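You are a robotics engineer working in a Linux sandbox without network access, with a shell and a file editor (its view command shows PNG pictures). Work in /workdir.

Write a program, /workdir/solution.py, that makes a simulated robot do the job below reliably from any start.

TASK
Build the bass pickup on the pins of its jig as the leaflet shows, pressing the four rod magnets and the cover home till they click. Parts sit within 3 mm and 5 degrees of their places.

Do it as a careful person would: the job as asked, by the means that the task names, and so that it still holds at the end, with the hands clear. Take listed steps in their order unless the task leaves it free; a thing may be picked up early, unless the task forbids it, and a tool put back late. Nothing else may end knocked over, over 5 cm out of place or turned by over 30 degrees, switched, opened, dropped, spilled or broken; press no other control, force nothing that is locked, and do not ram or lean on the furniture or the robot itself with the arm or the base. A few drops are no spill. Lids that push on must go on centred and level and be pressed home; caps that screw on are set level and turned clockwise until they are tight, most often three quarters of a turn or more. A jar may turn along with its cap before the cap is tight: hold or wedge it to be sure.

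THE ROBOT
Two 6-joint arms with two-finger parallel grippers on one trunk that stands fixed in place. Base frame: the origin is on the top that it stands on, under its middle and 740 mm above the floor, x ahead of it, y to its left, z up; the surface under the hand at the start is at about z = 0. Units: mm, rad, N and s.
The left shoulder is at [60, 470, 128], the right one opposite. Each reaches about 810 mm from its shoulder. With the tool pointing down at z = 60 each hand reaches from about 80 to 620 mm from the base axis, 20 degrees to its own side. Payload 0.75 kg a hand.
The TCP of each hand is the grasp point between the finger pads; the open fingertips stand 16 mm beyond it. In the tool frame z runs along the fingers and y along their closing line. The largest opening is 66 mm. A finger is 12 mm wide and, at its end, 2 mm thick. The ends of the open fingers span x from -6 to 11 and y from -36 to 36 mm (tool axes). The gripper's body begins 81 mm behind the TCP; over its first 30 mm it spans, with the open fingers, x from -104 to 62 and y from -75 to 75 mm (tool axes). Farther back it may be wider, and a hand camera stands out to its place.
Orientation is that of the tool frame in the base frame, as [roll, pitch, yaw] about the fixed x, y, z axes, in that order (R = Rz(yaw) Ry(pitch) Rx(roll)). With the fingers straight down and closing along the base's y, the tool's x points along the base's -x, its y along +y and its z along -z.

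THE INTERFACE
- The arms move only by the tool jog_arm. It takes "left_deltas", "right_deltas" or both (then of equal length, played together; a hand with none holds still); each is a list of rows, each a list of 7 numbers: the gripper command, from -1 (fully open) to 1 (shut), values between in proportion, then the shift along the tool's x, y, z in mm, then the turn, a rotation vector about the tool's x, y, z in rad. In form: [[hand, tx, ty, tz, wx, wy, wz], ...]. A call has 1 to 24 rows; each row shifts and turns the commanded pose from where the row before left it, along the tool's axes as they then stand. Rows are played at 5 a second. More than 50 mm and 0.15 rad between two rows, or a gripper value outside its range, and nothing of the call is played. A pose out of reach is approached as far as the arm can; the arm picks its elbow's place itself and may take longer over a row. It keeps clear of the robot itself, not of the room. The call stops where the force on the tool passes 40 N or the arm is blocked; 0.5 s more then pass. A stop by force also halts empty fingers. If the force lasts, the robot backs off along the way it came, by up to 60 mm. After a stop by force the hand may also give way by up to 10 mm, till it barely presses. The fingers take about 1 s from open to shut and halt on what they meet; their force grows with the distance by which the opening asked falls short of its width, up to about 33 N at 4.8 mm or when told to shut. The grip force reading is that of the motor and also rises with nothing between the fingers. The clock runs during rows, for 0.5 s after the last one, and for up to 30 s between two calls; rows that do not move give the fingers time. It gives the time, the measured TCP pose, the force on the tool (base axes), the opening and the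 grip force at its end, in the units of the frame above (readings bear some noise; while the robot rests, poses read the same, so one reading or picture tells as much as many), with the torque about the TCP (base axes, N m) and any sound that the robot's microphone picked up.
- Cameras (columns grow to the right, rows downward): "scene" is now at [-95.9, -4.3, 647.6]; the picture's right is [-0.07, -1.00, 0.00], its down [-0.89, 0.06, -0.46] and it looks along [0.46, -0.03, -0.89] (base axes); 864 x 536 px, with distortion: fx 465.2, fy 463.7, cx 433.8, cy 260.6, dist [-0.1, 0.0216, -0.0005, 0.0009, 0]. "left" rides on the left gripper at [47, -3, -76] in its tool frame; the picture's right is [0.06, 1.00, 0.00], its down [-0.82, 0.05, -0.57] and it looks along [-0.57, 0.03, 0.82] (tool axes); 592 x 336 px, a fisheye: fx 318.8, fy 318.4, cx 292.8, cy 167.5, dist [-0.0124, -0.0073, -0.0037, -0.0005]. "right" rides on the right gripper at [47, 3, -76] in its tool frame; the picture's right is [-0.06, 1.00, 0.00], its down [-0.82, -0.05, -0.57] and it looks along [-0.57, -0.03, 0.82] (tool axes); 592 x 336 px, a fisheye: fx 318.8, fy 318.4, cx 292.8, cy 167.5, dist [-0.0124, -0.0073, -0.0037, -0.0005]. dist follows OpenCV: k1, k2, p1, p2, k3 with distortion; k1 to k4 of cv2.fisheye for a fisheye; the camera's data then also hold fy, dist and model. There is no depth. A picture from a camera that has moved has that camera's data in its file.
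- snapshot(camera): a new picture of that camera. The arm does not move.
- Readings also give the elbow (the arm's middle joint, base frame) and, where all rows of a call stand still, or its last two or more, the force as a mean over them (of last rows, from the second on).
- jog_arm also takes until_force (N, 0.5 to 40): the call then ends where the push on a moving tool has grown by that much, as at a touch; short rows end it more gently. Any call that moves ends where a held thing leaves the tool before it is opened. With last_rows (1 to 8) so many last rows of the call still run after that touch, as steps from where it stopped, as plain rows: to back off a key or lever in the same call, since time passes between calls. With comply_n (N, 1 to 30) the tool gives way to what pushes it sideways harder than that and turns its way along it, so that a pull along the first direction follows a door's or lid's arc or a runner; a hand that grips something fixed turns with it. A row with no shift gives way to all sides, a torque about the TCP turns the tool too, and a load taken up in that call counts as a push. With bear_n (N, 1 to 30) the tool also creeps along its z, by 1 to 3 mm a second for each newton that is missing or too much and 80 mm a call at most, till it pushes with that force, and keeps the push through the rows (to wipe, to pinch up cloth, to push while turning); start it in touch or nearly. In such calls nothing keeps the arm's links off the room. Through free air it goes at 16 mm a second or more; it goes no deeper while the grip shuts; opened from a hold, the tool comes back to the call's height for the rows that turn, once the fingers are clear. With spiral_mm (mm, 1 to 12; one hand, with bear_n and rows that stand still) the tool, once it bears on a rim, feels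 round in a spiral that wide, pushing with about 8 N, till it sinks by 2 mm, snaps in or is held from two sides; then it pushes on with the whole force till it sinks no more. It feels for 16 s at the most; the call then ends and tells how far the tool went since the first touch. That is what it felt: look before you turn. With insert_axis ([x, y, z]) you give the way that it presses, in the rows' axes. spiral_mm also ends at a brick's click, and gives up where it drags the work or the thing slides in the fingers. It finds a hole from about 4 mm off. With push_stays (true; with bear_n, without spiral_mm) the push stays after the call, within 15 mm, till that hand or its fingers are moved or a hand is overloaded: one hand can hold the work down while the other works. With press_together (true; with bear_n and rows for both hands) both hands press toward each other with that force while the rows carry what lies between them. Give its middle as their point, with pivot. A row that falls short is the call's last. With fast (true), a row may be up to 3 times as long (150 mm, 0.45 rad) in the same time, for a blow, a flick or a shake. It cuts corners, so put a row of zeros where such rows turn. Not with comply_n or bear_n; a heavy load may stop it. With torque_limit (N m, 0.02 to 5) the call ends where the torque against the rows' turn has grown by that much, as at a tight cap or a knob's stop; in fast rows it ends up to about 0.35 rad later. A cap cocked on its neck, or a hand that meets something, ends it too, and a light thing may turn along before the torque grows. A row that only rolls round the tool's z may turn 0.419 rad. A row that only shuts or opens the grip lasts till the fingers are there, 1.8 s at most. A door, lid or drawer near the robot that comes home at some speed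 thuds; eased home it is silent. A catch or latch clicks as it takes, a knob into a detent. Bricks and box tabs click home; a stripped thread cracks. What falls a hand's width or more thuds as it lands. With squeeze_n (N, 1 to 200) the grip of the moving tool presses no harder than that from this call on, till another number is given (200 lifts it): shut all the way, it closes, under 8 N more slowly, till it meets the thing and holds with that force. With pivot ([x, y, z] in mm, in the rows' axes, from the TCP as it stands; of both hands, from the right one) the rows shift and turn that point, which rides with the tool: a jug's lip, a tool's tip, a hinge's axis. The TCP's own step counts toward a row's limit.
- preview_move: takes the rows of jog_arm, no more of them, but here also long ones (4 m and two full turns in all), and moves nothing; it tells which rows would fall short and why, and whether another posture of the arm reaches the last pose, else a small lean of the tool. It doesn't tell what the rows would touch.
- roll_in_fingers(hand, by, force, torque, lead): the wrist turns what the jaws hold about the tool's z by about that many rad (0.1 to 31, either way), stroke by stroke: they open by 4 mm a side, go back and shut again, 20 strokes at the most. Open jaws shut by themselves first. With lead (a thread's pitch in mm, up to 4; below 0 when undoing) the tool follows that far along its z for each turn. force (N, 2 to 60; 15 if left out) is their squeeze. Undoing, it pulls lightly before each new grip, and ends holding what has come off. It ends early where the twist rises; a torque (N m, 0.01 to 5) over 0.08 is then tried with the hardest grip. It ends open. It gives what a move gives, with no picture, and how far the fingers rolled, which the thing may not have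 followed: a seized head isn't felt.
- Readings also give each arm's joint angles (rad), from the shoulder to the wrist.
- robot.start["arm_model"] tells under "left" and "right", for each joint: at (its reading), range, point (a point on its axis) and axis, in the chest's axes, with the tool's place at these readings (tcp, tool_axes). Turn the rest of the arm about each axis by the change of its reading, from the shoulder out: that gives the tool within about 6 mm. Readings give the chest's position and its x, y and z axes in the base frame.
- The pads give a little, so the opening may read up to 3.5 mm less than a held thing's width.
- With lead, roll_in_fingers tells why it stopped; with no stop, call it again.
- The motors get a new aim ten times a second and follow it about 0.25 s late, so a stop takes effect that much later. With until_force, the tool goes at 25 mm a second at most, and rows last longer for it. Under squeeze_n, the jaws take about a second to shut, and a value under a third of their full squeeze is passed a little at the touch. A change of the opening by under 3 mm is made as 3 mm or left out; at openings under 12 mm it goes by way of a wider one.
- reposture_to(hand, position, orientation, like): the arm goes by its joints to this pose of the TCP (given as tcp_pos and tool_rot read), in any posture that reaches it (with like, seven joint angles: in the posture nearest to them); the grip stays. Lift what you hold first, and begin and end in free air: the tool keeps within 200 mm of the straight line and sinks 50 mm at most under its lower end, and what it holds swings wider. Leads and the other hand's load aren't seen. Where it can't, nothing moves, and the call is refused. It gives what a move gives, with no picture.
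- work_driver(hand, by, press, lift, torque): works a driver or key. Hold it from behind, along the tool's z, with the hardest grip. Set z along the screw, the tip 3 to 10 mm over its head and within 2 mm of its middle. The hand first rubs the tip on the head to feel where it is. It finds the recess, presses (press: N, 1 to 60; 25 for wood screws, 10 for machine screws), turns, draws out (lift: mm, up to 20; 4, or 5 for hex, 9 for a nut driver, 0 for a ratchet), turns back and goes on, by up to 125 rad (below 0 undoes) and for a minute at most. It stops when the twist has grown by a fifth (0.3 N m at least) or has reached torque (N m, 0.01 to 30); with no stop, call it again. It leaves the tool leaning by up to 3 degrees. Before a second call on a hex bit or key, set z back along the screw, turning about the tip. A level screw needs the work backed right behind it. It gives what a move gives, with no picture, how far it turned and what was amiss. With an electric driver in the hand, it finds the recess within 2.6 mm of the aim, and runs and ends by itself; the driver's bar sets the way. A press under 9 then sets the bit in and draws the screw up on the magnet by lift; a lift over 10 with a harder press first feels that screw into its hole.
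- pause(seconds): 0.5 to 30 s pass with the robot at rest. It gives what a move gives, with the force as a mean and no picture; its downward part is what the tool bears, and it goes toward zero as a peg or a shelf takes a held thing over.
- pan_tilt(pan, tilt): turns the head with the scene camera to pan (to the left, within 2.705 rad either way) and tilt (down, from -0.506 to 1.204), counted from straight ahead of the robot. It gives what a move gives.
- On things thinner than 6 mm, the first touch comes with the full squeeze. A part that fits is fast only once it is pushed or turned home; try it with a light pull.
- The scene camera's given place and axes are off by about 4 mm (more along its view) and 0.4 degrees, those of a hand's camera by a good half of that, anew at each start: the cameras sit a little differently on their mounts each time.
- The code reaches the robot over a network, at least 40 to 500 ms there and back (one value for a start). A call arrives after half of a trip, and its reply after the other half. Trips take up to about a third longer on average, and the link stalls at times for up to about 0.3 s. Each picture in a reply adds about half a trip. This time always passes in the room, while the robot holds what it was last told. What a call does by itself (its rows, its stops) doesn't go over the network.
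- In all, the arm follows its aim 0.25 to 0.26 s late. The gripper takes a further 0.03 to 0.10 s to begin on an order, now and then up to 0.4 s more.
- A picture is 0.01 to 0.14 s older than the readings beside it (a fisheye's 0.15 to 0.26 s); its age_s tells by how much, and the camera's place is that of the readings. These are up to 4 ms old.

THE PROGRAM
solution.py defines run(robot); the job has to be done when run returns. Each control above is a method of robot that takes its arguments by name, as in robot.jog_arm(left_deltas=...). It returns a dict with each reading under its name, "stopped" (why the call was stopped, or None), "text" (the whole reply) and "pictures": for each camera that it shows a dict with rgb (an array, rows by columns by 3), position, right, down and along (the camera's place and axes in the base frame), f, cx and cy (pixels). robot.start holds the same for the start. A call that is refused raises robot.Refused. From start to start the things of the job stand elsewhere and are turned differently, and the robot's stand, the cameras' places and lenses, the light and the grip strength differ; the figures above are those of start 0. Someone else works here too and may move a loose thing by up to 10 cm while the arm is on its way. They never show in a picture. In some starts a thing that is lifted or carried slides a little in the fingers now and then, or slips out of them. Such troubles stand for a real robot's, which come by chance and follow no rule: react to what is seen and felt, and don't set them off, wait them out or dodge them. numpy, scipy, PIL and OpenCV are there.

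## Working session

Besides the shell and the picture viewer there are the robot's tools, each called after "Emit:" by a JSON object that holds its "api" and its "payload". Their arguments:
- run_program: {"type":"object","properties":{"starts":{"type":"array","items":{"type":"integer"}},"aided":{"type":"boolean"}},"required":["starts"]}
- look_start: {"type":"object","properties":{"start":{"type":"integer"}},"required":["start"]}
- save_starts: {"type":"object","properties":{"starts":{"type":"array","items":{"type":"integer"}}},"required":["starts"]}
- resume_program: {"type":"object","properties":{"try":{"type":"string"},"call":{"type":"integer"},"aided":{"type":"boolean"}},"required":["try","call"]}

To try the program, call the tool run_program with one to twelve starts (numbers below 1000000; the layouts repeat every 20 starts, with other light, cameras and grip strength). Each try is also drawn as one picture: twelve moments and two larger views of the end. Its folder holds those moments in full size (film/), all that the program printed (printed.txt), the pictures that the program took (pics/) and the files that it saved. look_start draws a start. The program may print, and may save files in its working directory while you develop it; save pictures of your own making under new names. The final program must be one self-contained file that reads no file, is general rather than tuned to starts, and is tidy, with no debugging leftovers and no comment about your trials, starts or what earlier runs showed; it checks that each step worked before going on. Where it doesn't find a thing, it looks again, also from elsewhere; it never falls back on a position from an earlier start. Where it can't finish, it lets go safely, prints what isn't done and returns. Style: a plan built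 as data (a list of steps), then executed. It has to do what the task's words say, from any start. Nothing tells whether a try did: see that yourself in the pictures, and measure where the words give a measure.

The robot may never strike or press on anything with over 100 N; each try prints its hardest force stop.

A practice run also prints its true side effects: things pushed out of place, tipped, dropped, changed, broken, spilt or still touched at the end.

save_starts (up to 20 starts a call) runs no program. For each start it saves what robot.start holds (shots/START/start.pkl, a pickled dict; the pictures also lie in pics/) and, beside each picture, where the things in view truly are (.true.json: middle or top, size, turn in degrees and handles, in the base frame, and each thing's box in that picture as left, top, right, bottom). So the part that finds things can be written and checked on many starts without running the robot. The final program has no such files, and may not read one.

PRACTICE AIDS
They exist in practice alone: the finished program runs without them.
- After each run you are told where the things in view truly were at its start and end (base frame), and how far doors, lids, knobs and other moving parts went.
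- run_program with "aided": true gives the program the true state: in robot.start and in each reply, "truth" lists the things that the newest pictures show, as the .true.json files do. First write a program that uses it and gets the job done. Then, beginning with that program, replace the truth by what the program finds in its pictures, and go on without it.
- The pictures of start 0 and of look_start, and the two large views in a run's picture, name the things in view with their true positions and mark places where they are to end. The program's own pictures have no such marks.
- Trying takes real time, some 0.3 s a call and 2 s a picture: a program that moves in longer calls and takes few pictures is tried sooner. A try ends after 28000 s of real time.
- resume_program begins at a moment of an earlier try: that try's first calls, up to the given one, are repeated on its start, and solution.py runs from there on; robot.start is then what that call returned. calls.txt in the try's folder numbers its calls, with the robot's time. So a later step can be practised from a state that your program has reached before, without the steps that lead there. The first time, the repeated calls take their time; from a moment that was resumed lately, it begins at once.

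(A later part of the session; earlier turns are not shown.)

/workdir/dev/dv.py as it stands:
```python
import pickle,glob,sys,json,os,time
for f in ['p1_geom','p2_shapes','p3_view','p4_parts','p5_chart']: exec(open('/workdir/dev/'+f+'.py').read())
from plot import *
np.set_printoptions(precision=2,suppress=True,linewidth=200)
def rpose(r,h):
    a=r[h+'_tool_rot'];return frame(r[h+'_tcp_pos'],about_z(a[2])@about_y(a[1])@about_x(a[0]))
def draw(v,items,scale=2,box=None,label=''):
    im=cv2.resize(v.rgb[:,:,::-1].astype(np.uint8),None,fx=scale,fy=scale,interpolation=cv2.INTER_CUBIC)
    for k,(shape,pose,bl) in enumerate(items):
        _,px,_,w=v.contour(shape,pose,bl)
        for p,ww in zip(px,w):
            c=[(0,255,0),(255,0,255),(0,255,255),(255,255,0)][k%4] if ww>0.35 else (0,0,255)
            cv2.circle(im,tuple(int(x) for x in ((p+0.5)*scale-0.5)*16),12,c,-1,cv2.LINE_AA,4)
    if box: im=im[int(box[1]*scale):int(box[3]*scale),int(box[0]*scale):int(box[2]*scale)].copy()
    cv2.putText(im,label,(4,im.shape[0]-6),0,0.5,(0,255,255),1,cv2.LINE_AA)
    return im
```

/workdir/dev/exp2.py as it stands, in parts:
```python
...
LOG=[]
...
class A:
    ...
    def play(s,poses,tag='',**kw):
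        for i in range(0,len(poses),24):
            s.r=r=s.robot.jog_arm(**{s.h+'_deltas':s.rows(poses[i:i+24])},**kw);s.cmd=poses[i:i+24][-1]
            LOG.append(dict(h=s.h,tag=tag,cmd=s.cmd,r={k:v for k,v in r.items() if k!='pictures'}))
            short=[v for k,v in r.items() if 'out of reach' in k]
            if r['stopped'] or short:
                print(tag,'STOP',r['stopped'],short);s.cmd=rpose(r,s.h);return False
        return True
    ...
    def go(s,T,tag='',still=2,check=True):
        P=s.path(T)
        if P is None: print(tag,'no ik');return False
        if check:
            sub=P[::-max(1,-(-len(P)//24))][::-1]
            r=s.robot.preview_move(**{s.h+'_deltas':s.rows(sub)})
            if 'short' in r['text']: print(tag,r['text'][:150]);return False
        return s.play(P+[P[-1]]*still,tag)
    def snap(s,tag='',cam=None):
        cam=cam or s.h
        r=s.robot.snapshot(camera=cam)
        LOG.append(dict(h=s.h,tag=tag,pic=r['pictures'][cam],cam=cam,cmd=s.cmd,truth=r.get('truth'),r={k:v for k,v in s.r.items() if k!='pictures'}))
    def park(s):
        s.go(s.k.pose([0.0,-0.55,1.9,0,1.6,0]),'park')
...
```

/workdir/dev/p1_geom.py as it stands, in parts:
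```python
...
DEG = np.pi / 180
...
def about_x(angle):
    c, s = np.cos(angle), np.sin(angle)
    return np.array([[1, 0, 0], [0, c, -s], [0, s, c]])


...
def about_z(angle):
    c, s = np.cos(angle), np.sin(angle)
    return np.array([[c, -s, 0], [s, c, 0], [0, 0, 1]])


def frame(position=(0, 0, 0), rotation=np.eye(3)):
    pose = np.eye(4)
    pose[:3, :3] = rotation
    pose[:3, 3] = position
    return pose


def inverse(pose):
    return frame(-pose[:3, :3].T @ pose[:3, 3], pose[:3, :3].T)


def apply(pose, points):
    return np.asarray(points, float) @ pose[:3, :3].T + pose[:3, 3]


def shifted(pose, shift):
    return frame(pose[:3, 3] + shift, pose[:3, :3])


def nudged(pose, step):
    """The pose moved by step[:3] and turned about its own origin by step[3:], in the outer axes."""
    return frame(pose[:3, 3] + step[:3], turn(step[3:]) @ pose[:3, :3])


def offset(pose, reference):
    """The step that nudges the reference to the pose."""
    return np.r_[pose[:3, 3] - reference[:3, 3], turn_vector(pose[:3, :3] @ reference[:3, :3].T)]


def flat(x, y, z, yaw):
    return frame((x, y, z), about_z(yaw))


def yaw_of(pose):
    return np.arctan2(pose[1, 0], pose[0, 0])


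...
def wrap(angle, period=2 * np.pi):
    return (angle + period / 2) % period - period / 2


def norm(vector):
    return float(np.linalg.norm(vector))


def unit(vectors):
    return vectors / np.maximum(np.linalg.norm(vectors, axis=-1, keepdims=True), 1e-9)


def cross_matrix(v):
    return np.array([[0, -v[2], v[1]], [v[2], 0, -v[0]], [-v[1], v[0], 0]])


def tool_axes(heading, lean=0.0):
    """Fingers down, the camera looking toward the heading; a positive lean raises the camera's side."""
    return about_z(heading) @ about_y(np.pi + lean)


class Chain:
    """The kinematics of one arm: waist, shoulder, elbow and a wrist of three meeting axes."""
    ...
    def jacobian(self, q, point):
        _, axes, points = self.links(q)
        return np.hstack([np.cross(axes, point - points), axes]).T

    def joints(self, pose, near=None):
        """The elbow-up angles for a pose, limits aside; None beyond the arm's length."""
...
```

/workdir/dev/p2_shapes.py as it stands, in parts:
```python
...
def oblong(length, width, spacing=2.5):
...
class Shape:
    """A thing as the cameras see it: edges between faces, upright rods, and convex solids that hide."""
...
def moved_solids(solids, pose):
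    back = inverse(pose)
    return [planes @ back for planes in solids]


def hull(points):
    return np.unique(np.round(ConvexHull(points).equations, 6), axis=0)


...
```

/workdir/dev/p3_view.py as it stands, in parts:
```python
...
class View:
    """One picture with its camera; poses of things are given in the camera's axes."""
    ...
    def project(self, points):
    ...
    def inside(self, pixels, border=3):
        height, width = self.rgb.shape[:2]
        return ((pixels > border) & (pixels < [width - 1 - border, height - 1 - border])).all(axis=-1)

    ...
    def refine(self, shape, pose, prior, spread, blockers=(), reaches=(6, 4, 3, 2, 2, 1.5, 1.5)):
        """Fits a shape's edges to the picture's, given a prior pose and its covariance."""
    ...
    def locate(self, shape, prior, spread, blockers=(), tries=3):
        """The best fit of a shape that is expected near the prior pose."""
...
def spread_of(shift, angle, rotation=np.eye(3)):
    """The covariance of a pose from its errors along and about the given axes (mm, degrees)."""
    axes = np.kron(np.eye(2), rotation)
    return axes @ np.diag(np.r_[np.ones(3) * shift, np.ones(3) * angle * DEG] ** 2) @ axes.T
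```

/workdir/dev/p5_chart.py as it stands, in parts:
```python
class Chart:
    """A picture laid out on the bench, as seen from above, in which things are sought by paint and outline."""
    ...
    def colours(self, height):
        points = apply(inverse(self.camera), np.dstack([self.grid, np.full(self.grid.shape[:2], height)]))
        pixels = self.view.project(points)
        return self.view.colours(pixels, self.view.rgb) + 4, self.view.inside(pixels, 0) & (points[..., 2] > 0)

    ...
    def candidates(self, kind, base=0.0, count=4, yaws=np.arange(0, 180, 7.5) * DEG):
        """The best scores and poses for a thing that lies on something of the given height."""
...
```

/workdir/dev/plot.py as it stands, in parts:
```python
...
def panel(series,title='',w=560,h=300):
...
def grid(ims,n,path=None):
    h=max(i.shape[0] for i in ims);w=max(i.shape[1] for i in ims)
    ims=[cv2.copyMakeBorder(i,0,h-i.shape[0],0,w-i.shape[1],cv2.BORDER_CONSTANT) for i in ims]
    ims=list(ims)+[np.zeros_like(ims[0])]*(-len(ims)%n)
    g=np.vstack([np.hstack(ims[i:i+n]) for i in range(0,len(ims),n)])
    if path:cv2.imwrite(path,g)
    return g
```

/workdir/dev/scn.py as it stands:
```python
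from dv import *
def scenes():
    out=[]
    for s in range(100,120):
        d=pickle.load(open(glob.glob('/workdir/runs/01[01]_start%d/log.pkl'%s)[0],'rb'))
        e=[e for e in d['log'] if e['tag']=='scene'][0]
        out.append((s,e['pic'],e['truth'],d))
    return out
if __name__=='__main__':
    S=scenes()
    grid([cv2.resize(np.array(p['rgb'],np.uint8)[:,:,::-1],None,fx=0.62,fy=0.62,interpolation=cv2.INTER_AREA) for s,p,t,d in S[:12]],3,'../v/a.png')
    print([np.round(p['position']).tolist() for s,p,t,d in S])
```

```bash
cd /workdir/dev; sed -n '/^def run/,$p' ../runs/007_start0/solution.py; cat an3.py; cat an4.py
```

```text
def run(robot):
    try: run_(robot)
    finally: save(robot)
def run_(robot):
    a=A(robot,'right');k=Kin(robot.start['arm_model']['right'])
    P=np.array([350,-80,90.])
    a.go(P,down(0),tag='go',still=3)
    q0=k.ik(P,down(0),k.at)
    for j,amp in enumerate([12,36,20,12,14,12]):
        n=10
        for s in list(range(1,n+1))+list(range(n-1,-n-1,-1))+list(range(-n+1,1)):
            q=q0.copy();q[j]+=s/n*amp*1e-3
            p1,R1=k.fk(q);Rw=R1@rz(0.06)
            rows=rows_to(a.p,a.R,p1,Rw,-1)+rows_to(p1,Rw,p1,R1,-1)
            r=robot.jog_arm(right_deltas=rows);a.p,a.R=p1,R1
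            LOG.append(dict(h='right',tag='j%d'%j,p=p1,R=R1,r=r))
import pickle,numpy as np,sys
from plot import *
d=pickle.load(open(sys.argv[1]+'/log.pkl','rb'))
P=[e for e in d['log'] if 'pic' in e]
for tag in sorted(set(e['tag'] for e in P)):
    ims=[]
    for i,e in enumerate(P):
        if e['tag']==tag:
            im=e['pic']['rgb'][:,:,::-1].copy();cv2.putText(im,str(i),(5,330),0,0.6,(0,255,255),2);ims.append(im)
    grid(ims,3,'../v/%s_%s.png'%(sys.argv[2],tag.split()[-1] if 'plate' not in tag else tag.split()[0]))
import pickle,numpy as np,sys
from plot import *
np.set_printoptions(precision=2,suppress=True,linewidth=200)
def L(p):
    log=pickle.load(open(p+'/log.pkl','rb'))['log']
    for e in log:
        if e['r']['stopped'] and 'pic' not in e: print(p,e['h'],e['cmd'][:3,3],e['cmd'][:3,2],e['r'][e['h']+'_tcp_pos'],e['r'][e['h']+'_tool_rot'],e['r'][e['h']+'_joint angles'],e['r'][e['h']+'_ft_force'])
    return [e for e in log if 'pic' in e]
A=L('../runs/009_start4');B=L('../runs/009_start10');C=L('../runs/009_start11')
ims=[]
for P,tag,idx in((A,'copper coil',[1,2,3,5]),(B,'oval pickup cover',[1,2,4,5]),(C,'oval pickup cover',[1,2,3,4]),(A,'rod magnet',[1,2,3,5])):
    Q=[e for e in P if e['tag']==tag]
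    for i in idx:
        im=Q[i]['pic']['rgb'][0:220,125:465,::-1].copy();im=cv2.resize(im,None,fx=1.3,fy=1.3,interpolation=cv2.INTER_CUBIC);cv2.putText(im,str(i),(5,280),0,0.6,(0,255,255),2);ims.append(im)
grid(ims,4,'../v/a.png')
grid([e['pic']['rgb'][:,:,::-1] for e in A if e['tag']=='finger'][:6],3,'../v/b.png')
```

```bash
cd /workdir/dev; cat > e_ctl.py <<'EOF'
def run(robot):
    try: run_(robot)
    finally: pickle.dump(dict(start={k:v for k,v in robot.start.items() if k!='pictures'},log=LOG),open('log.pkl','wb'))
def run_(robot):
    R=A(robot,'right');L=A(robot,'left');L.park()
    T=frame([300,-60,130],tool_axes(90*DEG));R.go(T,'go',4)
    rz=lambda a:frame(rotation=about_z(a))
    for i in range(25): R.play([T@rz(0.06),T,T],'same')
    for i in range(25): R.play([T@rz(0.02),T,T],'same20')
    for i in range(60): R.play([T@rz(0.001*(i+1))],'roll')
    R.play([T]*3)
    for i in range(60): R.play([shifted(T,[0.2*(i+1),0,0])],'x')
    R.play([T]*3)
    for i in range(60): R.play([shifted(T,[0,0,-0.5*(i+1)])],'z')
    R.play([T]*3)
    for i in range(40): R.play([shifted(T,[0.2*(i+1),0,0])],'xuf',until_force=30)
    R.play([T]*3)
    for i in range(40): R.play([shifted(T,[0.2*(i+1),0,0])],'xco',comply_n=30)
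EOF
cat p1_geom.py exp2.py e_ctl.py > ../solution.py
```

```text
(no output)
```

Emit:
{"api": "run_program", "payload": {"starts": [102], "aided": true}}

```text
start 102: the program ran to its end; ended at 271 s after 318 calls; force stops 0; side effects: none; picture: runs/012_start102/film.png
truly, at the start (base frame, mm): long bobbin plate middle [306.0, 349.0, 17.0], turned -116.0 degrees; copper coil middle [464.0, 75.0, 6.0], turned -161.0 degrees; short bobbin plate middle [378.0, 314.0, 17.0], turned -116.0 degrees; rod magnet middle [173.0, 76.0, 5.0], turned 43.0 degrees; rod magnet middle [197.0, -41.0, 5.0], turned 16.0 degrees; rod magnet middle [209.0, 74.0, 5.0], turned -26.0 degrees; rod magnet middle [283.0, 64.0, 5.0], turned 39.0 degrees; oval pickup cover middle [406.0, -77.0, 8.0], turned 40.0 degrees; ribbed parts board middle [342.0, 332.0, 8.0], turned -116.0 degrees; magnet rack middle [300.0, -140.0, 7.0], turned -90.0 degrees
truly, at the end (base frame, mm): long bobbin plate middle [306.0, 349.0, 17.0], turned -116.0 degrees; copper coil middle [464.0, 75.0, 6.0], turned -161.0 degrees; short bobbin plate middle [378.0, 314.0, 17.0], turned -116.0 degrees; rod magnet middle [173.0, 76.0, 5.0], turned 43.0 degrees; rod magnet middle [197.0, -41.0, 5.0], turned 16.0 degrees; rod magnet middle [209.0, 74.0, 5.0], turned -26.0 degrees; rod magnet middle [283.0, 64.0, 5.0], turned 39.0 degrees; oval pickup cover middle [406.0, -77.0, 8.0], turned 40.0 degrees; magnet rack middle [300.0, -140.0, 7.0], turned -90.0 degrees; ribbed parts board middle [342.0, 332.0, 8.0], turned -116.0 degrees; leaflet middle [644.0, 51.0, 133.0], turned -86.0 degrees
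```

```bash
cd /workdir/dev; cat > t3.py <<'EOF'
from dv import *
d=pickle.load(open('../runs/012_start102/log.pkl','rb'));k=Chain(d['start']['arm_model']['right'],np.array(d['start']['chest position']))
ims=[]
for tag in['same','same20','roll','x','z','xuf','xco']:
    E=[e for e in d['log'] if e['tag']==tag]
    Q=np.array([np.array(e['r']['right_joint angles'])[Chain.JOINTS] for e in E]);C=np.array([k.joints(e['cmd']) for e in E])
    ims.append(panel([(range(len(E)),(Q-C[0])[:,j]*1000) for j in range(6)]+[(range(len(E)),(C-C[0])[:,np.abs(C[-1]-C[0]).argmax()]*1000,0)],tag+' joints (blue,red,green,orange,magenta,teal)',w=540,h=330))
    if tag in('same','same20'):
        P=np.array([offset(rpose(e['r'],'right'),e['cmd']) for e in E]);print(tag,P.std(0)*[1,1,1,1e3,1e3,1e3],P.mean(0))
print(E[0]['r']['right_joint angles'])
grid(ims,3,'../v/a.png')
EOF
python3 t3.py
```

```text
same [0.34 0.5  0.61 2.11 1.65 2.06] [ 0.75 -1.66 -3.63 -0.02 -0.01 -0.  ]
same20 [0.21 0.34 0.22 2.29 1.1  2.37] [ 0.81 -1.26 -5.19 -0.02 -0.01 -0.  ]
[1.042, 0.452, 0.0, 1.29, -0.014, 1.426, -0.529]
```

View /workdir/v/a.png

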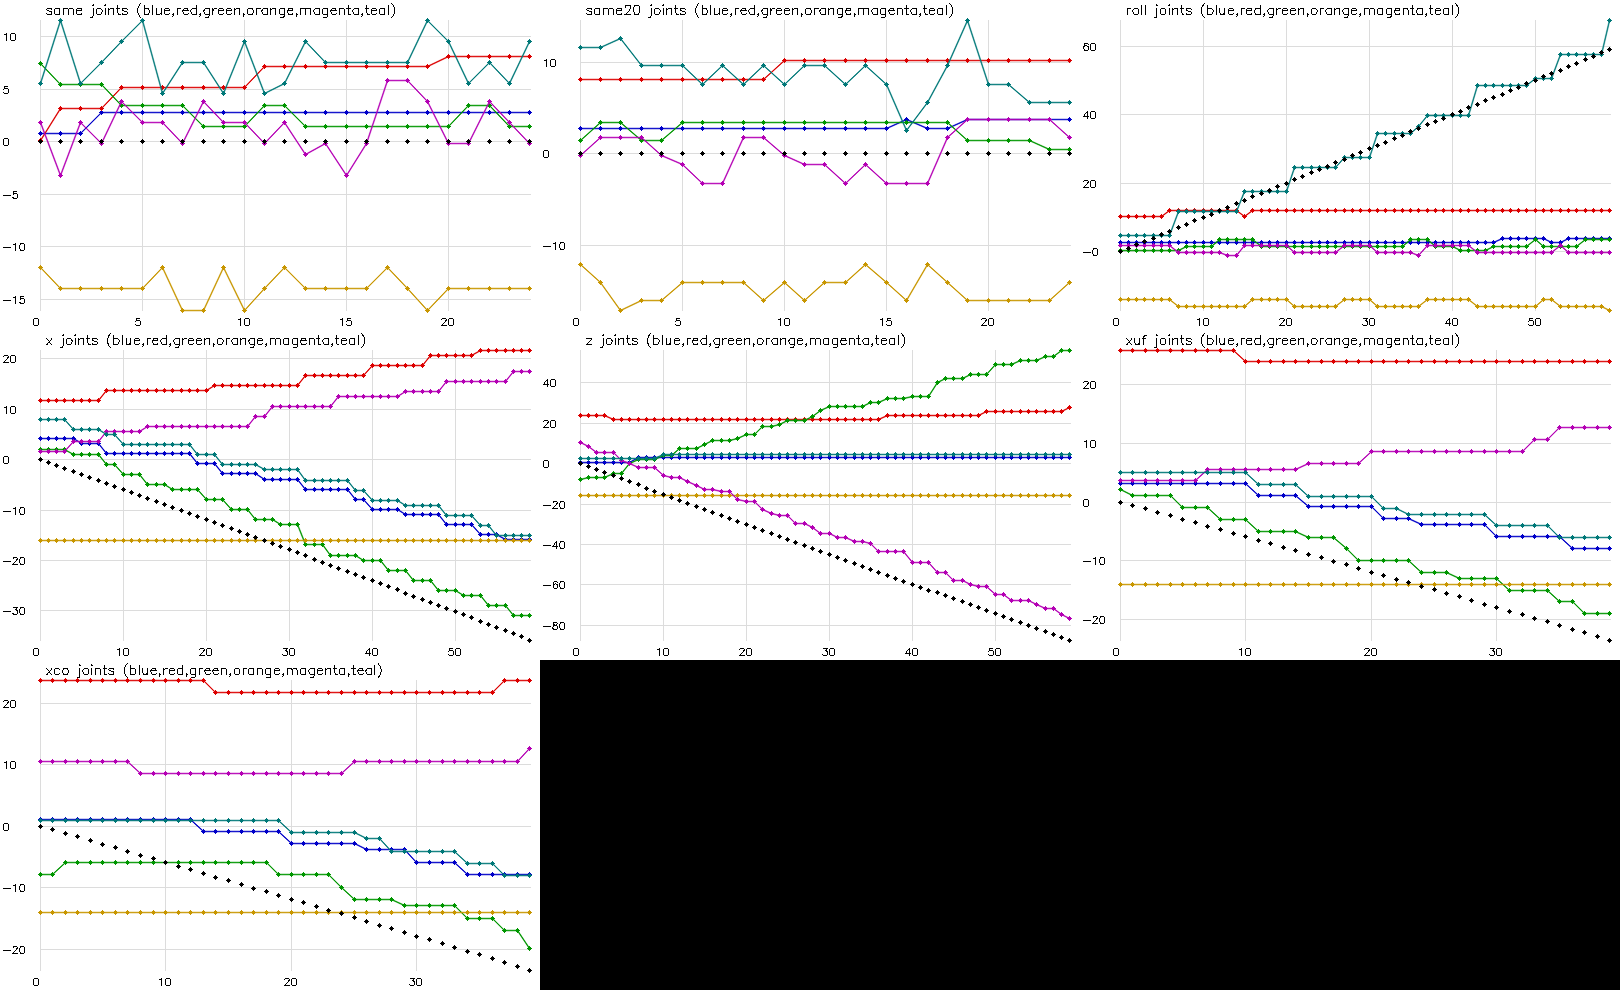

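```bash
cd /workdir/dev; cat > e_ctl.py <<'EOF'
def run(robot):
    try: run_(robot)
    finally: pickle.dump(dict(start={k:v for k,v in robot.start.items() if k!='pictures'},log=LOG),open('log.pkl','wb'))
def run_(robot):
    R=A(robot,'right');L=A(robot,'left');L.park()
    T=frame([320,-25,75],tool_axes(90*DEG));R.go(shifted(T,[0,0,60]),'go',4);R.go(T,'go',4)
    rz=lambda a:frame(rotation=about_z(a))
    def st(P,tag): R.play(P,tag);R.snap(tag)
    for i in range(16): st([T@rz(0.06),T,T,T],'same')
    for i in range(24): st([T@rz(0.001*(i+1))]*2,'roll')
    R.play([T]*3)
    for i in range(24): st([shifted(T,[0.2*(i+1),0,0])]*2,'x')
    for i in range(24): st([shifted(T,[4.8+0.2*(i+1),0,0])@rz(0.001*(i+1))]*2,'xroll')
EOF
cat p1_geom.py exp2.py e_ctl.py > ../solution.py
cat > t3.py <<'EOF'
from dv import *
d=pickle.load(open(sorted(glob.glob('../runs/*_start118/log.pkl'))[-1],'rb'));k=Chain(d['start']['arm_model']['right'],np.array(d['start']['chest position']))
ims=[];W=flat(322,-20,0,np.pi/2);pose=None
for tag in['same','roll','x','xroll']:
    E=[e for e in d['log'] if e['tag']==tag and 'pic' in e];T=[];Rd=[];C=[]
    for e in E:
        v=View(e['pic']);tool=rpose(e['r'],'right');ct=inverse(v.pose)@tool
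        if pose is None:
            pose=v.locate(JIG.shape,inverse(v.pose)@W,spread_of(10,4)).pose;W=v.pose@pose;ct0=ct;q0=k.joints(tool)
        f=v.refine(JIG.shape,inverse(v.pose)@W,inverse(v.pose)@W,spread_of(10,4),(),(4,3,2,1.5,1.5,1.5))
        T.append(k.joints(W@inverse(f.pose)@ct0));Rd.append(k.joints(tool));C.append(np.array(e['r']['right_joint angles'])[Chain.JOINTS])
    for n,Q in(('camera',T),('pose reading',Rd),('joint reading',C)):
        Q=np.array(Q);ims.append(panel([(range(len(E)),(Q-q0)[:,j]*1000) for j in range(6)],tag+' '+n,w=500,h=270))
grid(ims,3,'../v/a.png')
EOF
```

```text
(no output)
```

Emit:
{"api": "run_program", "payload": {"starts": [118], "aided": true}}

```text
start 118: the program ran to its end; ended at 128 s after 183 calls; force stops 0; side effects: none; picture: runs/013_start118/film.png
truly, at the start (base frame, mm): long bobbin plate middle [231.0, 178.0, 17.0], turned -77.0 degrees; copper coil middle [392.0, -301.0, 6.0], turned 19.0 degrees; short bobbin plate middle [309.0, 195.0, 17.0], turned -77.0 degrees; rod magnet middle [167.0, -288.0, 5.0], turned 17.0 degrees; rod magnet middle [379.0, -204.0, 5.0], turned 147.0 degrees; rod magnet middle [442.0, -249.0, 5.0], turned -87.0 degrees; rod magnet middle [210.0, -76.0, 5.0], turned 118.0 degrees; oval pickup cover middle [254.0, -360.0, 8.0], turned -4.0 degrees; ribbed parts board middle [270.0, 186.0, 8.0], turned -77.0 degrees; magnet rack middle [250.0, -240.0, 7.0], turned -90.0 degrees; leaflet middle [592.0, -9.0, 133.0], turned -89.0 degrees
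truly, at the end (base frame, mm): long bobbin plate middle [231.0, 178.0, 17.0], turned -77.0 degrees; copper coil middle [392.0, -301.0, 6.0], turned 19.0 degrees; short bobbin plate middle [309.0, 195.0, 17.0], turned -77.0 degrees; rod magnet middle [167.0, -288.0, 5.0], turned 17.0 degrees; rod magnet middle [379.0, -204.0, 5.0], turned 147.0 degrees; rod magnet middle [442.0, -249.0, 5.0], turned -87.0 degrees; rod magnet middle [210.0, -76.0, 5.0], turned 118.0 degrees; oval pickup cover middle [254.0, -360.0, 8.0], turned -4.0 degrees; magnet rack middle [250.0, -240.0, 7.0], turned -90.0 degrees; ribbed parts board middle [270.0, 186.0, 8.0], turned -77.0 degrees; leaflet middle [592.0, -9.0, 133.0], turned -89.0 degrees
```

```bash
cd /workdir/dev; python3 t3.py
```

```text
(no output)
```

View /workdir/v/a.png

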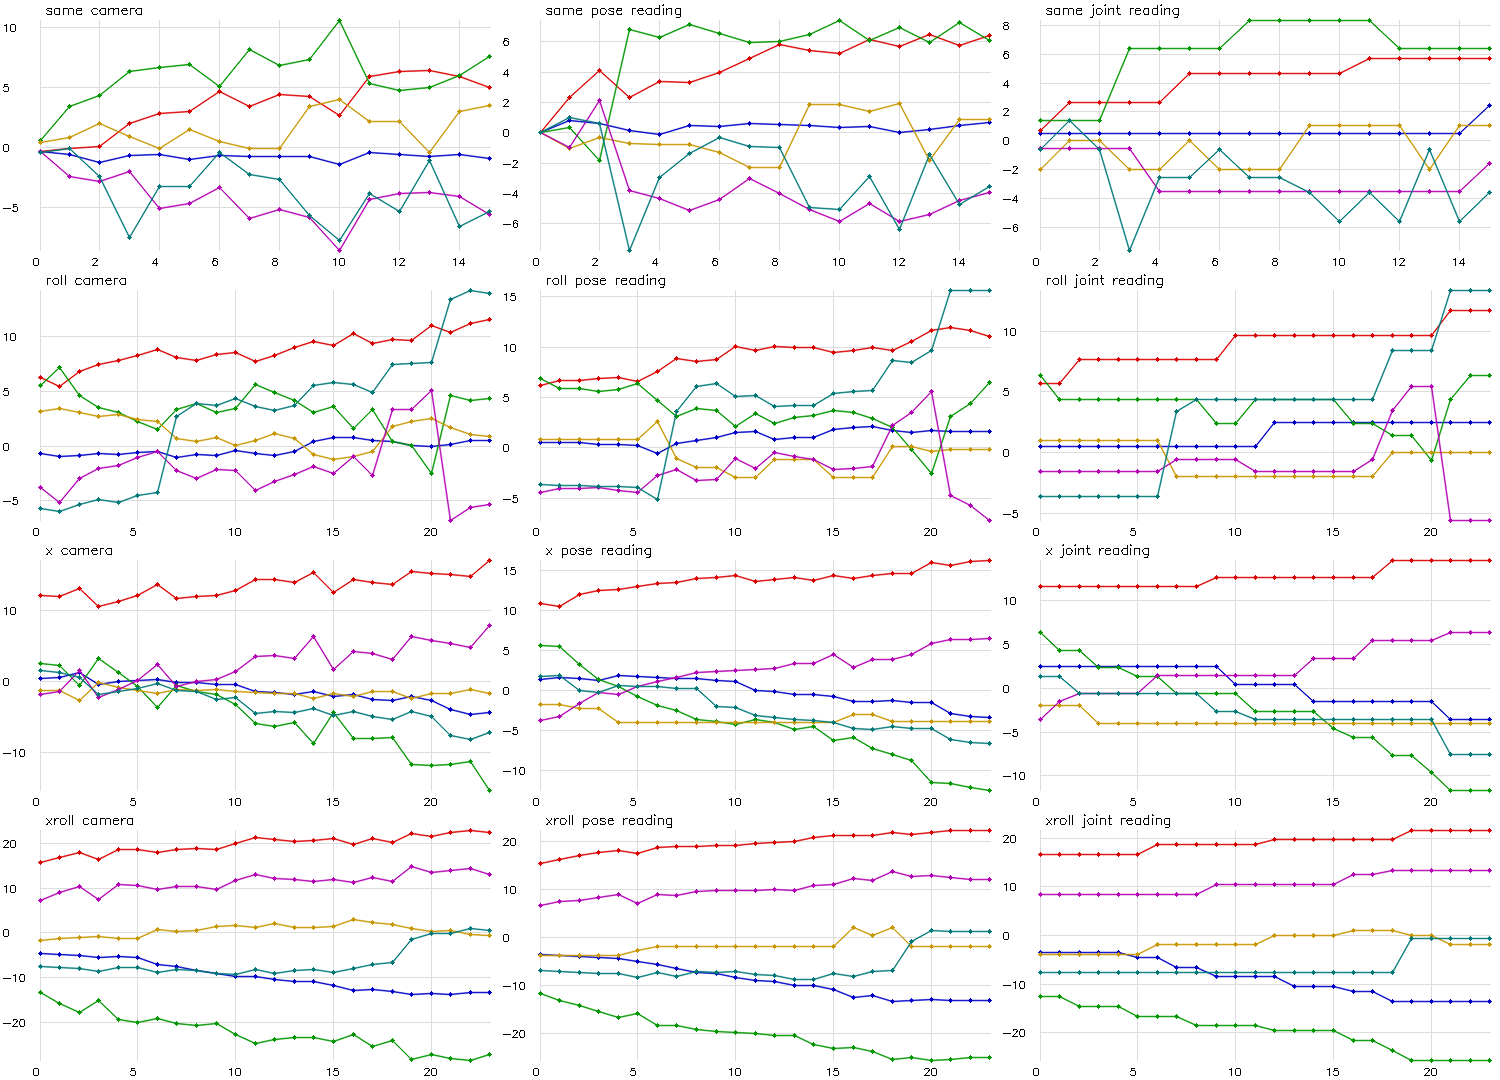

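```bash
cd /workdir/dev; cat > p6_survey.py <<'EOF'


# ---------------------------------------------------------------- where the hands truly are

HANDS = ("left", "right")
JITTER = spread_of(0.3, 0.12)


def in_axes(rotation):
    """Takes nudges from the outer axes to the given ones."""
    return np.kron(np.eye(2), rotation.T)


class Survey:
    """The errors of both arms' joints and camera mounts and the jig's place, fitted to all sightings of the jig."""

    ARM_SPREAD = np.r_[np.array([1, 1, 1.2, 2, 2, 2]) * DEG, 2.2, 2.2, 4.0, np.full(3, 0.3 * DEG)]
    JIG_SPREAD = np.r_[8, 8, 0.3, 0.05 * DEG, 0.05 * DEG, 1.5 * DEG]

    def __init__(self, chains, mounts):
        self.chains, self.mounts = chains, mounts
        self.stiffness = np.diag(np.r_[self.ARM_SPREAD, self.ARM_SPREAD, self.JIG_SPREAD] ** -2.0)
        self.spread = np.linalg.inv(self.stiffness)
        self.errors = np.zeros(30)
        self.sightings = []
        self.first_jig = np.eye(4)

    @property
    def jig(self):
        return nudged(self.first_jig, self.errors[24:])

    def joint_errors(self, hand):
        return self.errors[12 * HANDS.index(hand):][:6]

    def mount(self, hand):
        error = self.errors[12 * HANDS.index(hand) + 6:][:6]
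        return self.mounts[hand] @ nudged(np.eye(4), error)

    def camera(self, hand, q):
        return self.chains[hand].pose(q + self.joint_errors(hand)) @ self.mount(hand)

    def expect(self, hand, q, pose=None):
        """The pose of a thing, or else of the jig, in the camera's axes, and how it changes with the errors."""
        camera = self.camera(hand, q)
        rates = np.zeros((6, 30))
        if pose is None:
            pose, rates[:, 24:] = self.jig, np.eye(6)
        lever = np.eye(6)
        lever[:3, 3:] = -cross_matrix(pose[:3, 3] - camera[:3, 3])
        first = 12 * HANDS.index(hand)
        rates[:, first:first + 6] = -self.chains[hand].jacobian(q + self.joint_errors(hand), pose[:3, 3])
        rates[:, first + 6:first + 12] = -lever @ in_axes(camera[:3, :3]).T
        return inverse(camera) @ pose, in_axes(camera[:3, :3]) @ rates

    def doubt(self, rates):
        return rates @ self.spread @ rates.T + JITTER

    def add(self, hand, q, fit, prior, spread):
        """Takes in a sighting of the jig that was fitted with the given prior."""
        pull = np.linalg.solve(spread, offset(fit.pose, prior))
        soften = np.linalg.inv(np.eye(6) + fit.information @ JITTER)
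        self.sightings.append((hand, q, fit.pose, soften @ fit.information, soften @ pull))
        for _ in range(3):
            information, drive = self.stiffness.copy(), -self.stiffness @ self.errors
            for hand, q, pose, weight, pull in self.sightings:
                expected, rates = self.expect(hand, q)
                information += rates.T @ weight @ rates
                drive += rates.T @ (weight @ offset(pose, expected) + pull)
            self.spread = np.linalg.inv(information)
            self.errors = self.errors + self.spread @ drive
EOF
sed -i "s/'p5_chart'\]/'p5_chart','p6_survey']/" dv.py
cat > t_sur.py <<'EOF'
from dv import *
def fingers(w):
    out=[]
    for s in(1,-1):
        P=[[x,s*(w/2+y),16-d] for d in(0,60) for x in(8.3+0.19*d,-1.6-0.35*d) for y in(0.1*d*(x<0),2+0.46*d)]
        out.append(hull(np.array(P)))
        out.append(hull(np.array([[x,s*(w/2+y),z] for x in(-25,22) for y in(6,45) for z in(-16,-60)])))
    return out
JG={'009_start4':(314,29),'009_start10':(274,35),'009_start11':(325,-28)}
KN={'long bobbin plate':LONG_PLATE,'short bobbin plate':SHORT_PLATE,'copper coil':COIL,'oval pickup cover':COVER}
def load(run,use):
    d=pickle.load(open('../runs/'+run+'/log.pkl','rb'));st=d['start']
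    ch={h:Chain(st['arm_model'][h],np.array(st['chest position'])) for h in HANDS}
    mo={h:inverse(rpose(st,h))@View(st['pictures'][h]).pose for h in HANDS}
    S=Survey(ch,mo);S.first_jig=flat(*JG[run],0,np.pi/2)
    for h in HANDS[::-1]:
        E=[e for e in d['log'] if 'pic' in e and e['tag']=='jig' and e['h']==h]
        for e in ([E[i%len(E)] for i in use] if use else E):
            v=View(e['pic']);q=ch[h].joints(v.pose@inverse(mo[h]));pr,ra=S.expect(h,q);sp=S.doubt(ra)
            f=v.locate(JIG.shape,pr,sp,moved_solids(fingers(66),inverse(S.mount(h))))
            if f.match>0.5:S.add(h,q,f,pr,sp)
            else:print('bad',f.match)
    return d,S,ch,mo
if __name__=='__main__':
  for run in JG:
    for use in([0,2,-1,-4],None):
        d,S,ch,mo=load(run,use);print(run,use,'jig',S.jig[:3,3],yaw_of(S.jig)/DEG)
        sc=np.r_[np.ones(6)/DEG,1,1,1,np.ones(3)/DEG]
        for i,h in enumerate(HANDS):print('  ',h,S.errors[12*i:][:12]*sc,np.sqrt(np.diag(S.spread))[12*i+6:][:3])
        tr={t['name']:t for t in [e for e in d['log'] if e['tag']=='scene'][0]['truth']}
        for n,k in KN.items():
            o=[]
            for e in d['log']:
                if 'pic' in e and e['tag']==n:
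                    h=e['h'];v=View(e['pic']);q=ch[h].joints(v.pose@inverse(mo[h]));t=tr[n];W=flat(*t['centre'][:2],t['foot_top_z'][0],t['yaw']*DEG)
                    pr,ra=S.expect(h,q,W);f=v.locate(k.shape,pr,spread_of(5,2),moved_solids(fingers(66),inverse(S.mount(h))))
                    if f.match>0.6:o.append(offset(S.camera(h,q)@f.pose,W)*[1,1,1,1/DEG,1/DEG,1/DEG])
            if o and not use or o and n[0]=='c':print('     ',n[:5],len(o),np.mean(o,0),np.std(o,0))
EOF
python3 t_sur.py
```

```text
009_start4 [0, 2, -1, -4] jig [315.07  29.69  -0.08] 89.9350369208861
   left [-0.31 -0.02  0.25  0.16  1.31 -0.2   0.07 -0.05 -0.63 -0.01  0.04  0.03] [0.45 0.5  0.74]
   right [-0.01  0.06 -0.27 -0.38  2.28 -0.98 -0.14 -0.85 -6.77 -0.13 -0.07 -0.08] [0.48 0.52 0.78]
      coppe 6 [-4.45 -0.33 -1.26 -0.   -0.5  -0.16] [0.46 0.57 0.67 0.19 0.43 0.07]
009_start4 None jig [313.64  29.94  -0.01] 90.10524000340739
   left [-0.24 -0.14  0.5   0.31  1.26 -0.04  0.22  0.33 -0.66  0.01  0.02  0.01] [0.32 0.31 0.41]
   right [ 0.1   0.14 -0.3  -0.29  2.39 -1.   -0.12 -0.59 -7.29 -0.22 -0.11 -0.11] [0.34 0.32 0.43]
      long  6 [-6.2   0.33  0.81 -0.1   0.11 -0.01] [0.25 0.23 0.36 0.29 0.29 0.02]
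      short 6 [-6.45  0.92 -0.62 -0.18 -0.13 -0.05] [0.21 0.15 0.23 0.19 0.24 0.08]
      coppe 6 [-5.61 -0.01 -1.14 -0.01 -0.46 -0.07] [0.55 0.41 0.66 0.15 0.44 0.08]
      oval  2 [-6.49  0.19  0.04  0.2  -0.12  0.52] [0.14 0.34 0.17 0.15 0.11 0.03]
009_start10 [0, 2, -1, -4] jig [266.56  28.27  -0.02] 89.69915922780828
   left [-0.09  0.07  0.06  0.3   0.62 -1.67 -1.33  1.16 -1.94 -0.02  0.18  0.2 ] [0.45 0.46 0.75]
   right [-0.05  0.39 -0.74 -1.02  2.5   0.17  1.53 -0.39 -2.77 -0.2   0.21  0.12] [0.46 0.53 0.78]
009_start10 None jig [265.66  28.18   0.02] 89.80178285135058
   left [-0.02 -0.04  0.2   0.37  0.55 -1.51 -1.39  1.31 -1.64  0.04  0.19  0.2 ] [0.32 0.3  0.41]
   right [ 0.01  0.44 -0.72 -0.91  2.54  0.17  1.59 -0.31 -3.27 -0.31  0.17  0.09] [0.33 0.33 0.42]
      long  6 [-4.08 -1.34  1.04 -0.13  0.17 -0.15] [0.16 0.21 0.32 0.17 0.26 0.08]
      short 6 [-3.63 -1.03 -0.67 -0.3  -0.28 -0.21] [0.08 0.16 0.36 0.16 0.41 0.04]
      oval  6 [-4.8  -1.21  0.62  0.2  -0.03 -0.34] [0.12 0.18 0.14 0.14 0.09 0.04]
009_start11 [0, 2, -1, -4] jig [321.85 -19.8   -0.06] 90.580383052476
   left [ 0.78 -0.03  0.14 -2.18 -0.84  1.83  2.54 -0.88  1.3  -0.09  0.08 -0.04] [0.4  0.76 1.07]
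   right [ 0.75  0.19 -0.38 -1.45 -0.02  0.38  2.39 -0.13 -0.17  0.03  0.27  0.15] [0.44 0.51 0.74]
      coppe 6 [ 2.01 -0.17 -0.73 -0.13  0.25  0.8 ] [0.26 0.17 0.46 0.35 0.14 0.06]
009_start11 None jig [320.76 -19.35  -0.05] 90.38572445450669
   left [ 0.79 -0.03  0.21 -2.07 -0.72  1.66  2.39 -0.6   1.03 -0.11  0.09 -0.03] [0.32 0.33 0.45]
   right [ 0.86  0.22 -0.39 -1.46 -0.01  0.68  2.86 -0.25 -0.4  -0.03  0.19  0.1 ] [0.32 0.32 0.42]
      long  6 [ 0.65  1.07  0.1  -0.17 -0.05 -0.09] [0.14 0.28 0.35 0.29 0.38 0.06]
      short 6 [ 0.91  1.15 -1.05 -0.32 -0.07 -0.11] [0.19 0.34 0.46 0.2  0.31 0.07]
      coppe 6 [ 1.04 -0.   -0.7  -0.12  0.21  0.65] [0.17 0.11 0.42 0.31 0.14 0.1 ]
      oval  6 [ 2.    0.18 -0.21  0.21  0.04  0.1 ] [0.2  0.22 0.14 0.15 0.13 0.03]
```

```bash
cd /workdir/dev; cat > t4.py <<'EOF'
from scn import *
for run in ['009_start4','009_start10']:
    d=pickle.load(open('../runs/'+run+'/log.pkl','rb'))
    for h in HANDS:
        k=Chain(d['start']['arm_model'][h],np.array(d['start']['chest position']))
        E=[e for e in d['log'] if 'pic' in e and e['h']==h and e['tag']!='scene'];D=np.array([k.joints(rpose(e['r'],h))-k.joints(e['cmd']) for e in E])*1000
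        print(run,h,[np.round(np.median(x,0)).astype(int).tolist() for x in np.array_split(D,4)])
print(E[-1]['r']['text'])
from scipy.optimize import minimize
res=[]
for s,p,tr,d in scenes():
    v=View(p);t=[t for t in tr if t['name']=='leaflet']
    if not t: t=[{'centre':[644,51,133],'yaw':-86}] if s==102 else None
    ch=Chart(v,v.pose,[(300,680),(-420,420)]);c=ch.candidates(LEAFLET,0,3,np.arange(60,121,1.5)*DEG)
    o='%d '%s+' '.join('%.2f'%x[0] for x in c)
    if t:
        t=t[0];W=flat(*t['centre'][:2],0,t['yaw']*DEG);o+=' '+str(apply(inverse(W),c[0][1][:3,3]))+'%.1f'%wrap(yaw_of(c[0][1])/DEG-t['yaw'],180)
        best=[]
        for lean in range(10,40,2):
            sh=Shape().add(Shape().rim(oblong(420,265/np.cos(lean*DEG),6),0),frame((0,-96+132.5*np.tan(lean*DEG),132.5),about_x((90-lean)*DEG)))
            f=v.locate(sh,inverse(v.pose)@W,spread_of([6,6,1],[.2,.2,1],v.pose[:3,:3].T));best.append((round(f.match,2),lean,np.round(apply(inverse(W),(v.pose@f.pose)[:3,3])).tolist()))
        o+=str(max(best))
    if s%2: print(o)
EOF
python3 t4.py
```

```text
009_start4 left [[-2, -7, -10, -2, 7, -1], [1, 29, -5, -4, 6, 2], [-1, 3, -6, 1, 5, 1], [-1, 15, -9, 5, 9, 0]]
009_start4 right [[-3, -11, 3, 1, -6, -4], [-4, 18, -5, 3, 4, -4], [-3, 7, -1, 7, 2, -8], [-6, -14, -2, 7, 1, -7]]
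009_start10 left [[-3, -11, 8, -4, -7, 1], [-1, 25, -2, -7, 0, 3], [-1, 9, -2, -6, 3, 0], [0, 15, -16, -12, 15, 11]]
009_start10 right [[-3, -8, -2, -2, 2, -1], [-2, 21, -4, -5, 4, 4], [2, -8, 19, 35, -14, 23], [-10, -21, 38, 36, -19, 16]]
time: 180.0
left_tcp_pos: [283.5, 471.8, 283.2]
left_tool_rot: [-3.13, 0.195, -3.138]
left_ft_force: [0.8, 0.8, 0.2]
left_mean force: [0.25, 0.09, -0.04]
left_wrist_torque: [-0.01, -0.01, -0.01]
left_opening: 66.1
left_grip_force: 0.0
left_joint angles: [-0.021, -0.557, 0.0, 1.909, 0.016, 1.595, -0.019]
left_elbow: [-47.9, 468.0, 414.1]
right_tcp_pos: [360.2, -170.7, 57.0]
right_tool_rot: [-3.091, -0.524, 1.23]
right_ft_force: [7.8, 4.7, -1.4]
right_mean force: [6.96, 5.24, -2.12]
right_wrist_torque: [-0.09, 0.21, 0.21]
right_opening: 66.1
right_grip_force: 0.0
right_joint angles: [0.63, 0.161, 0.0, 2.075, 0.63, 0.583, 2.051]
right_elbow: [145.9, -406.9, 415.3]
right joints allow a turn about the tool's z of: [0.873, -5.061]
chest position: [0.1, -0.1, 128.0]
chest axes: [[1.0, 0.0, 0.0], [0.0, 1.0, 0.0], [0.0, 0.0, 1.0]]
head pan, tilt: [0.0, 1.051]
stops so far: 1, the hardest at 56 N
101 0.49 0.48 0.48
103 0.44 0.44 0.41
105 0.57 0.55 0.55 [376.13 126.64   0.  ]-13.0(np.float64(0.86), 30, [-7.0, 10.0, 0.0])
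107 0.48 0.48 0.45
109 0.64 0.62 0.62
111 0.52 0.51 0.49
113 0.49 0.48 0.48
115 0.47 0.44 0.41
117 0.35 0.28 0.28
119 0.51 0.51 0.41
```

```bash
cd /workdir/dev; cat > t4.py <<'EOF'
from scn import *
def leaf(s):
    for t in json.load(open('../shots/%d/pics/000_scene.true.json'%(s%20)))['things']:
        if t['name']=='leaflet': return t
    return {'centre':[644,51,133],'yaw':-86}
if __name__=='__main__':
  for s,p,tr,d in scenes():
    v=View(p);t=leaf(s);W=flat(*t['centre'][:2],0,t['yaw']*DEG)
    ch=Chart(v,v.pose,[(300,680),(-420,420)]);c=ch.candidates(LEAFLET,0,3,np.arange(60,121,1.5)*DEG)
    col,_=ch.colours(0);tones=np.log(col/ch.mat)@np.array([[1/3,1,-.5],[1/3,0,1],[1/3,-1,-.5]])
    loc=apply(inverse(W),np.dstack([ch.grid,np.zeros(ch.grid.shape[:2])]));m=(np.abs(loc[...,0])<190)&(loc[...,1]>-80)&(loc[...,1]<-65)
    o='%d %.2f'%(s,c[0][0])+str(apply(inverse(W),c[0][1][:3,3]))+'%.1f '%wrap(yaw_of(c[0][1])/DEG-t['yaw'],180)+str(np.median(tones[m],0))
    best=[]
    for lean in range(24,38,2):
        sh=Shape().add(Shape().rim(oblong(420,265/np.cos(lean*DEG),6),0),frame((0,-96+132.5*np.tan(lean*DEG),132.5),about_x((90-lean)*DEG)))
        f=v.locate(sh,inverse(v.pose)@W,spread_of([6,6,1],[.2,.2,1],v.pose[:3,:3].T));best.append((round(float(f.match),2),lean,np.round(apply(inverse(W),(v.pose@f.pose)[:3,3])).tolist()))
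    print(o,max(best))
EOF
python3 t4.py
```

```text
100 0.38[  0.78 -89.27   0.  ]0.5 [0.58 0.51 0.01] (0.92, 30, [-0.0, -2.0, 0.0])
101 0.49[ 57.02 127.33   0.  ]-4.0 [0.77 0.56 0.02] (0.88, 30, [-1.0, 8.0, -0.0])
102 0.42[ -6.16 -73.75   0.  ]0.5 [0.59 0.49 0.01] (0.86, 28, [-6.0, 13.0, 1.0])
103 0.44[-85.25 171.22   0.  ]5.0 [0.76 0.52 0.  ] (0.86, 28, [1.0, -1.0, -0.0])
104 0.47[44.28 74.09  0.  ]-4.0 [0.62 0.51 0.02] (0.84, 30, [2.0, -5.0, 1.0])
105 0.57[376.13 126.64   0.  ]-13.0 [0.88 0.58 0.01] (0.86, 30, [-7.0, 10.0, 0.0])
106 0.48[260. 207.   0.]0.0 [0.82 0.54 0.01] (0.98, 30, [1.0, -1.0, 0.0])
107 0.48[-71. 134.   0.]0.0 [0.79 0.51 0.01] (0.92, 30, [-4.0, 2.0, -1.0])
108 0.49[36.31 78.71  0.  ]-8.0 [0.64 0.57 0.01] (0.81, 30, [-2.0, 10.0, 1.0])
109 0.64[47.78 44.17  0.  ]-1.0 [0.58 0.53 0.01] (0.98, 30, [-1.0, 1.0, 0.0])
110 0.45[ -5.41 -91.11   0.  ]1.0 [0.74 0.51 0.02] (0.79, 30, [-6.0, -3.0, -1.0])
111 0.52[-55.85  72.18   0.  ]3.0 [0.56 0.53 0.01] (0.8, 30, [-8.0, 14.0, 1.0])
112 0.45[ -0.42 -93.65   0.  ]0.5 [0.86 0.56 0.  ] (0.74, 30, [2.0, -6.0, 0.0])
113 0.49[50.91 68.62  0.  ]-4.0 [0.71 0.56 0.01] (0.72, 36, [-6.0, 5.0, 0.0])
114 0.51[-55.  78.   0.]0.0 [0.51 0.51 0.01] (0.81, 30, [-2.0, 14.0, 0.0])
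115 0.47[  1.25 -87.66   0.  ]0.0 [0.75 0.54 0.01] (0.89, 30, [-1.0, -1.0, 1.0])
116 0.59[28.49 61.75  0.  ]-5.0 [0.71 0.54 0.01] (0.9, 30, [-4.0, 7.0, 1.0])
117 0.35[-16.85 -81.46   0.  ]-0.5 [0.54 0.53 0.01] (0.82, 30, [-5.0, 6.0, -1.0])
118 0.49[40.36 77.31  0.  ]-1.0 [0.76 0.56 0.02] (0.98, 30, [-0.0, 3.0, 0.0])
119 0.51[54.25 69.95  0.  ]4.0 [0.59 0.51 0.01] (0.93, 28, [0.0, 2.0, 0.0])
```

```bash
cd /workdir/dev; cat > t1.py <<'EOF'
from dv import *
ims=[]
d=pickle.load(open('../runs/009_start4/log.pkl','rb'))
P=[e for e in d['log'] if 'pic' in e and e['tag']=='long bobbin plate'];M=[e for e in d['log'] if 'pic' in e and e['tag']=='short bobbin plate'];J=[e for e in d['log'] if 'pic' in e and e['tag']=='jig']
def c(e,box,s): return cv2.resize(np.array(e['pic']['rgb'],np.uint8)[box[1]:box[3],box[0]:box[2],::-1],None,fx=s,fy=s,interpolation=cv2.INTER_CUBIC)
ims=[c(e,(130,0,460,240),1.6) for e in [P[2],P[4],P[3],M[4]]]
from t_sur import load
d,S,ch,mo=load('009_start4',None)
row=[]
for e in J:
    v=View(e['pic']);h=e['h'];q=ch[h].joints(v.pose@inverse(mo[h]));pr,_=S.expect(h,q)
    for x in PINS:
        X=apply(pr,[x,0,34]);u=v.project(X);ang=np.arccos(-unit(X)@pr[:3,2])/DEG
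        if v.inside(u,14) and X[2]<135 and 190<u[0]<400: row.append((ang,cv2.resize(cv2.getRectSubPix(v.rgb[:,:,::-1].astype(np.uint8),(32,32),tuple(map(float,u))),None,fx=6,fy=6,interpolation=cv2.INTER_CUBIC),norm(X)))
row.sort(key=lambda x:-x[0]);print([(round(r[0]),round(r[2])) for r in row[:4]])
ims.append(grid([r[1] for r in row[:4]],2))
grid(ims,3,'../v/a.png')
EOF
python3 t1.py
```

```text
[(51, 137), (50, 119), (48, 115), (43, 123)]
```

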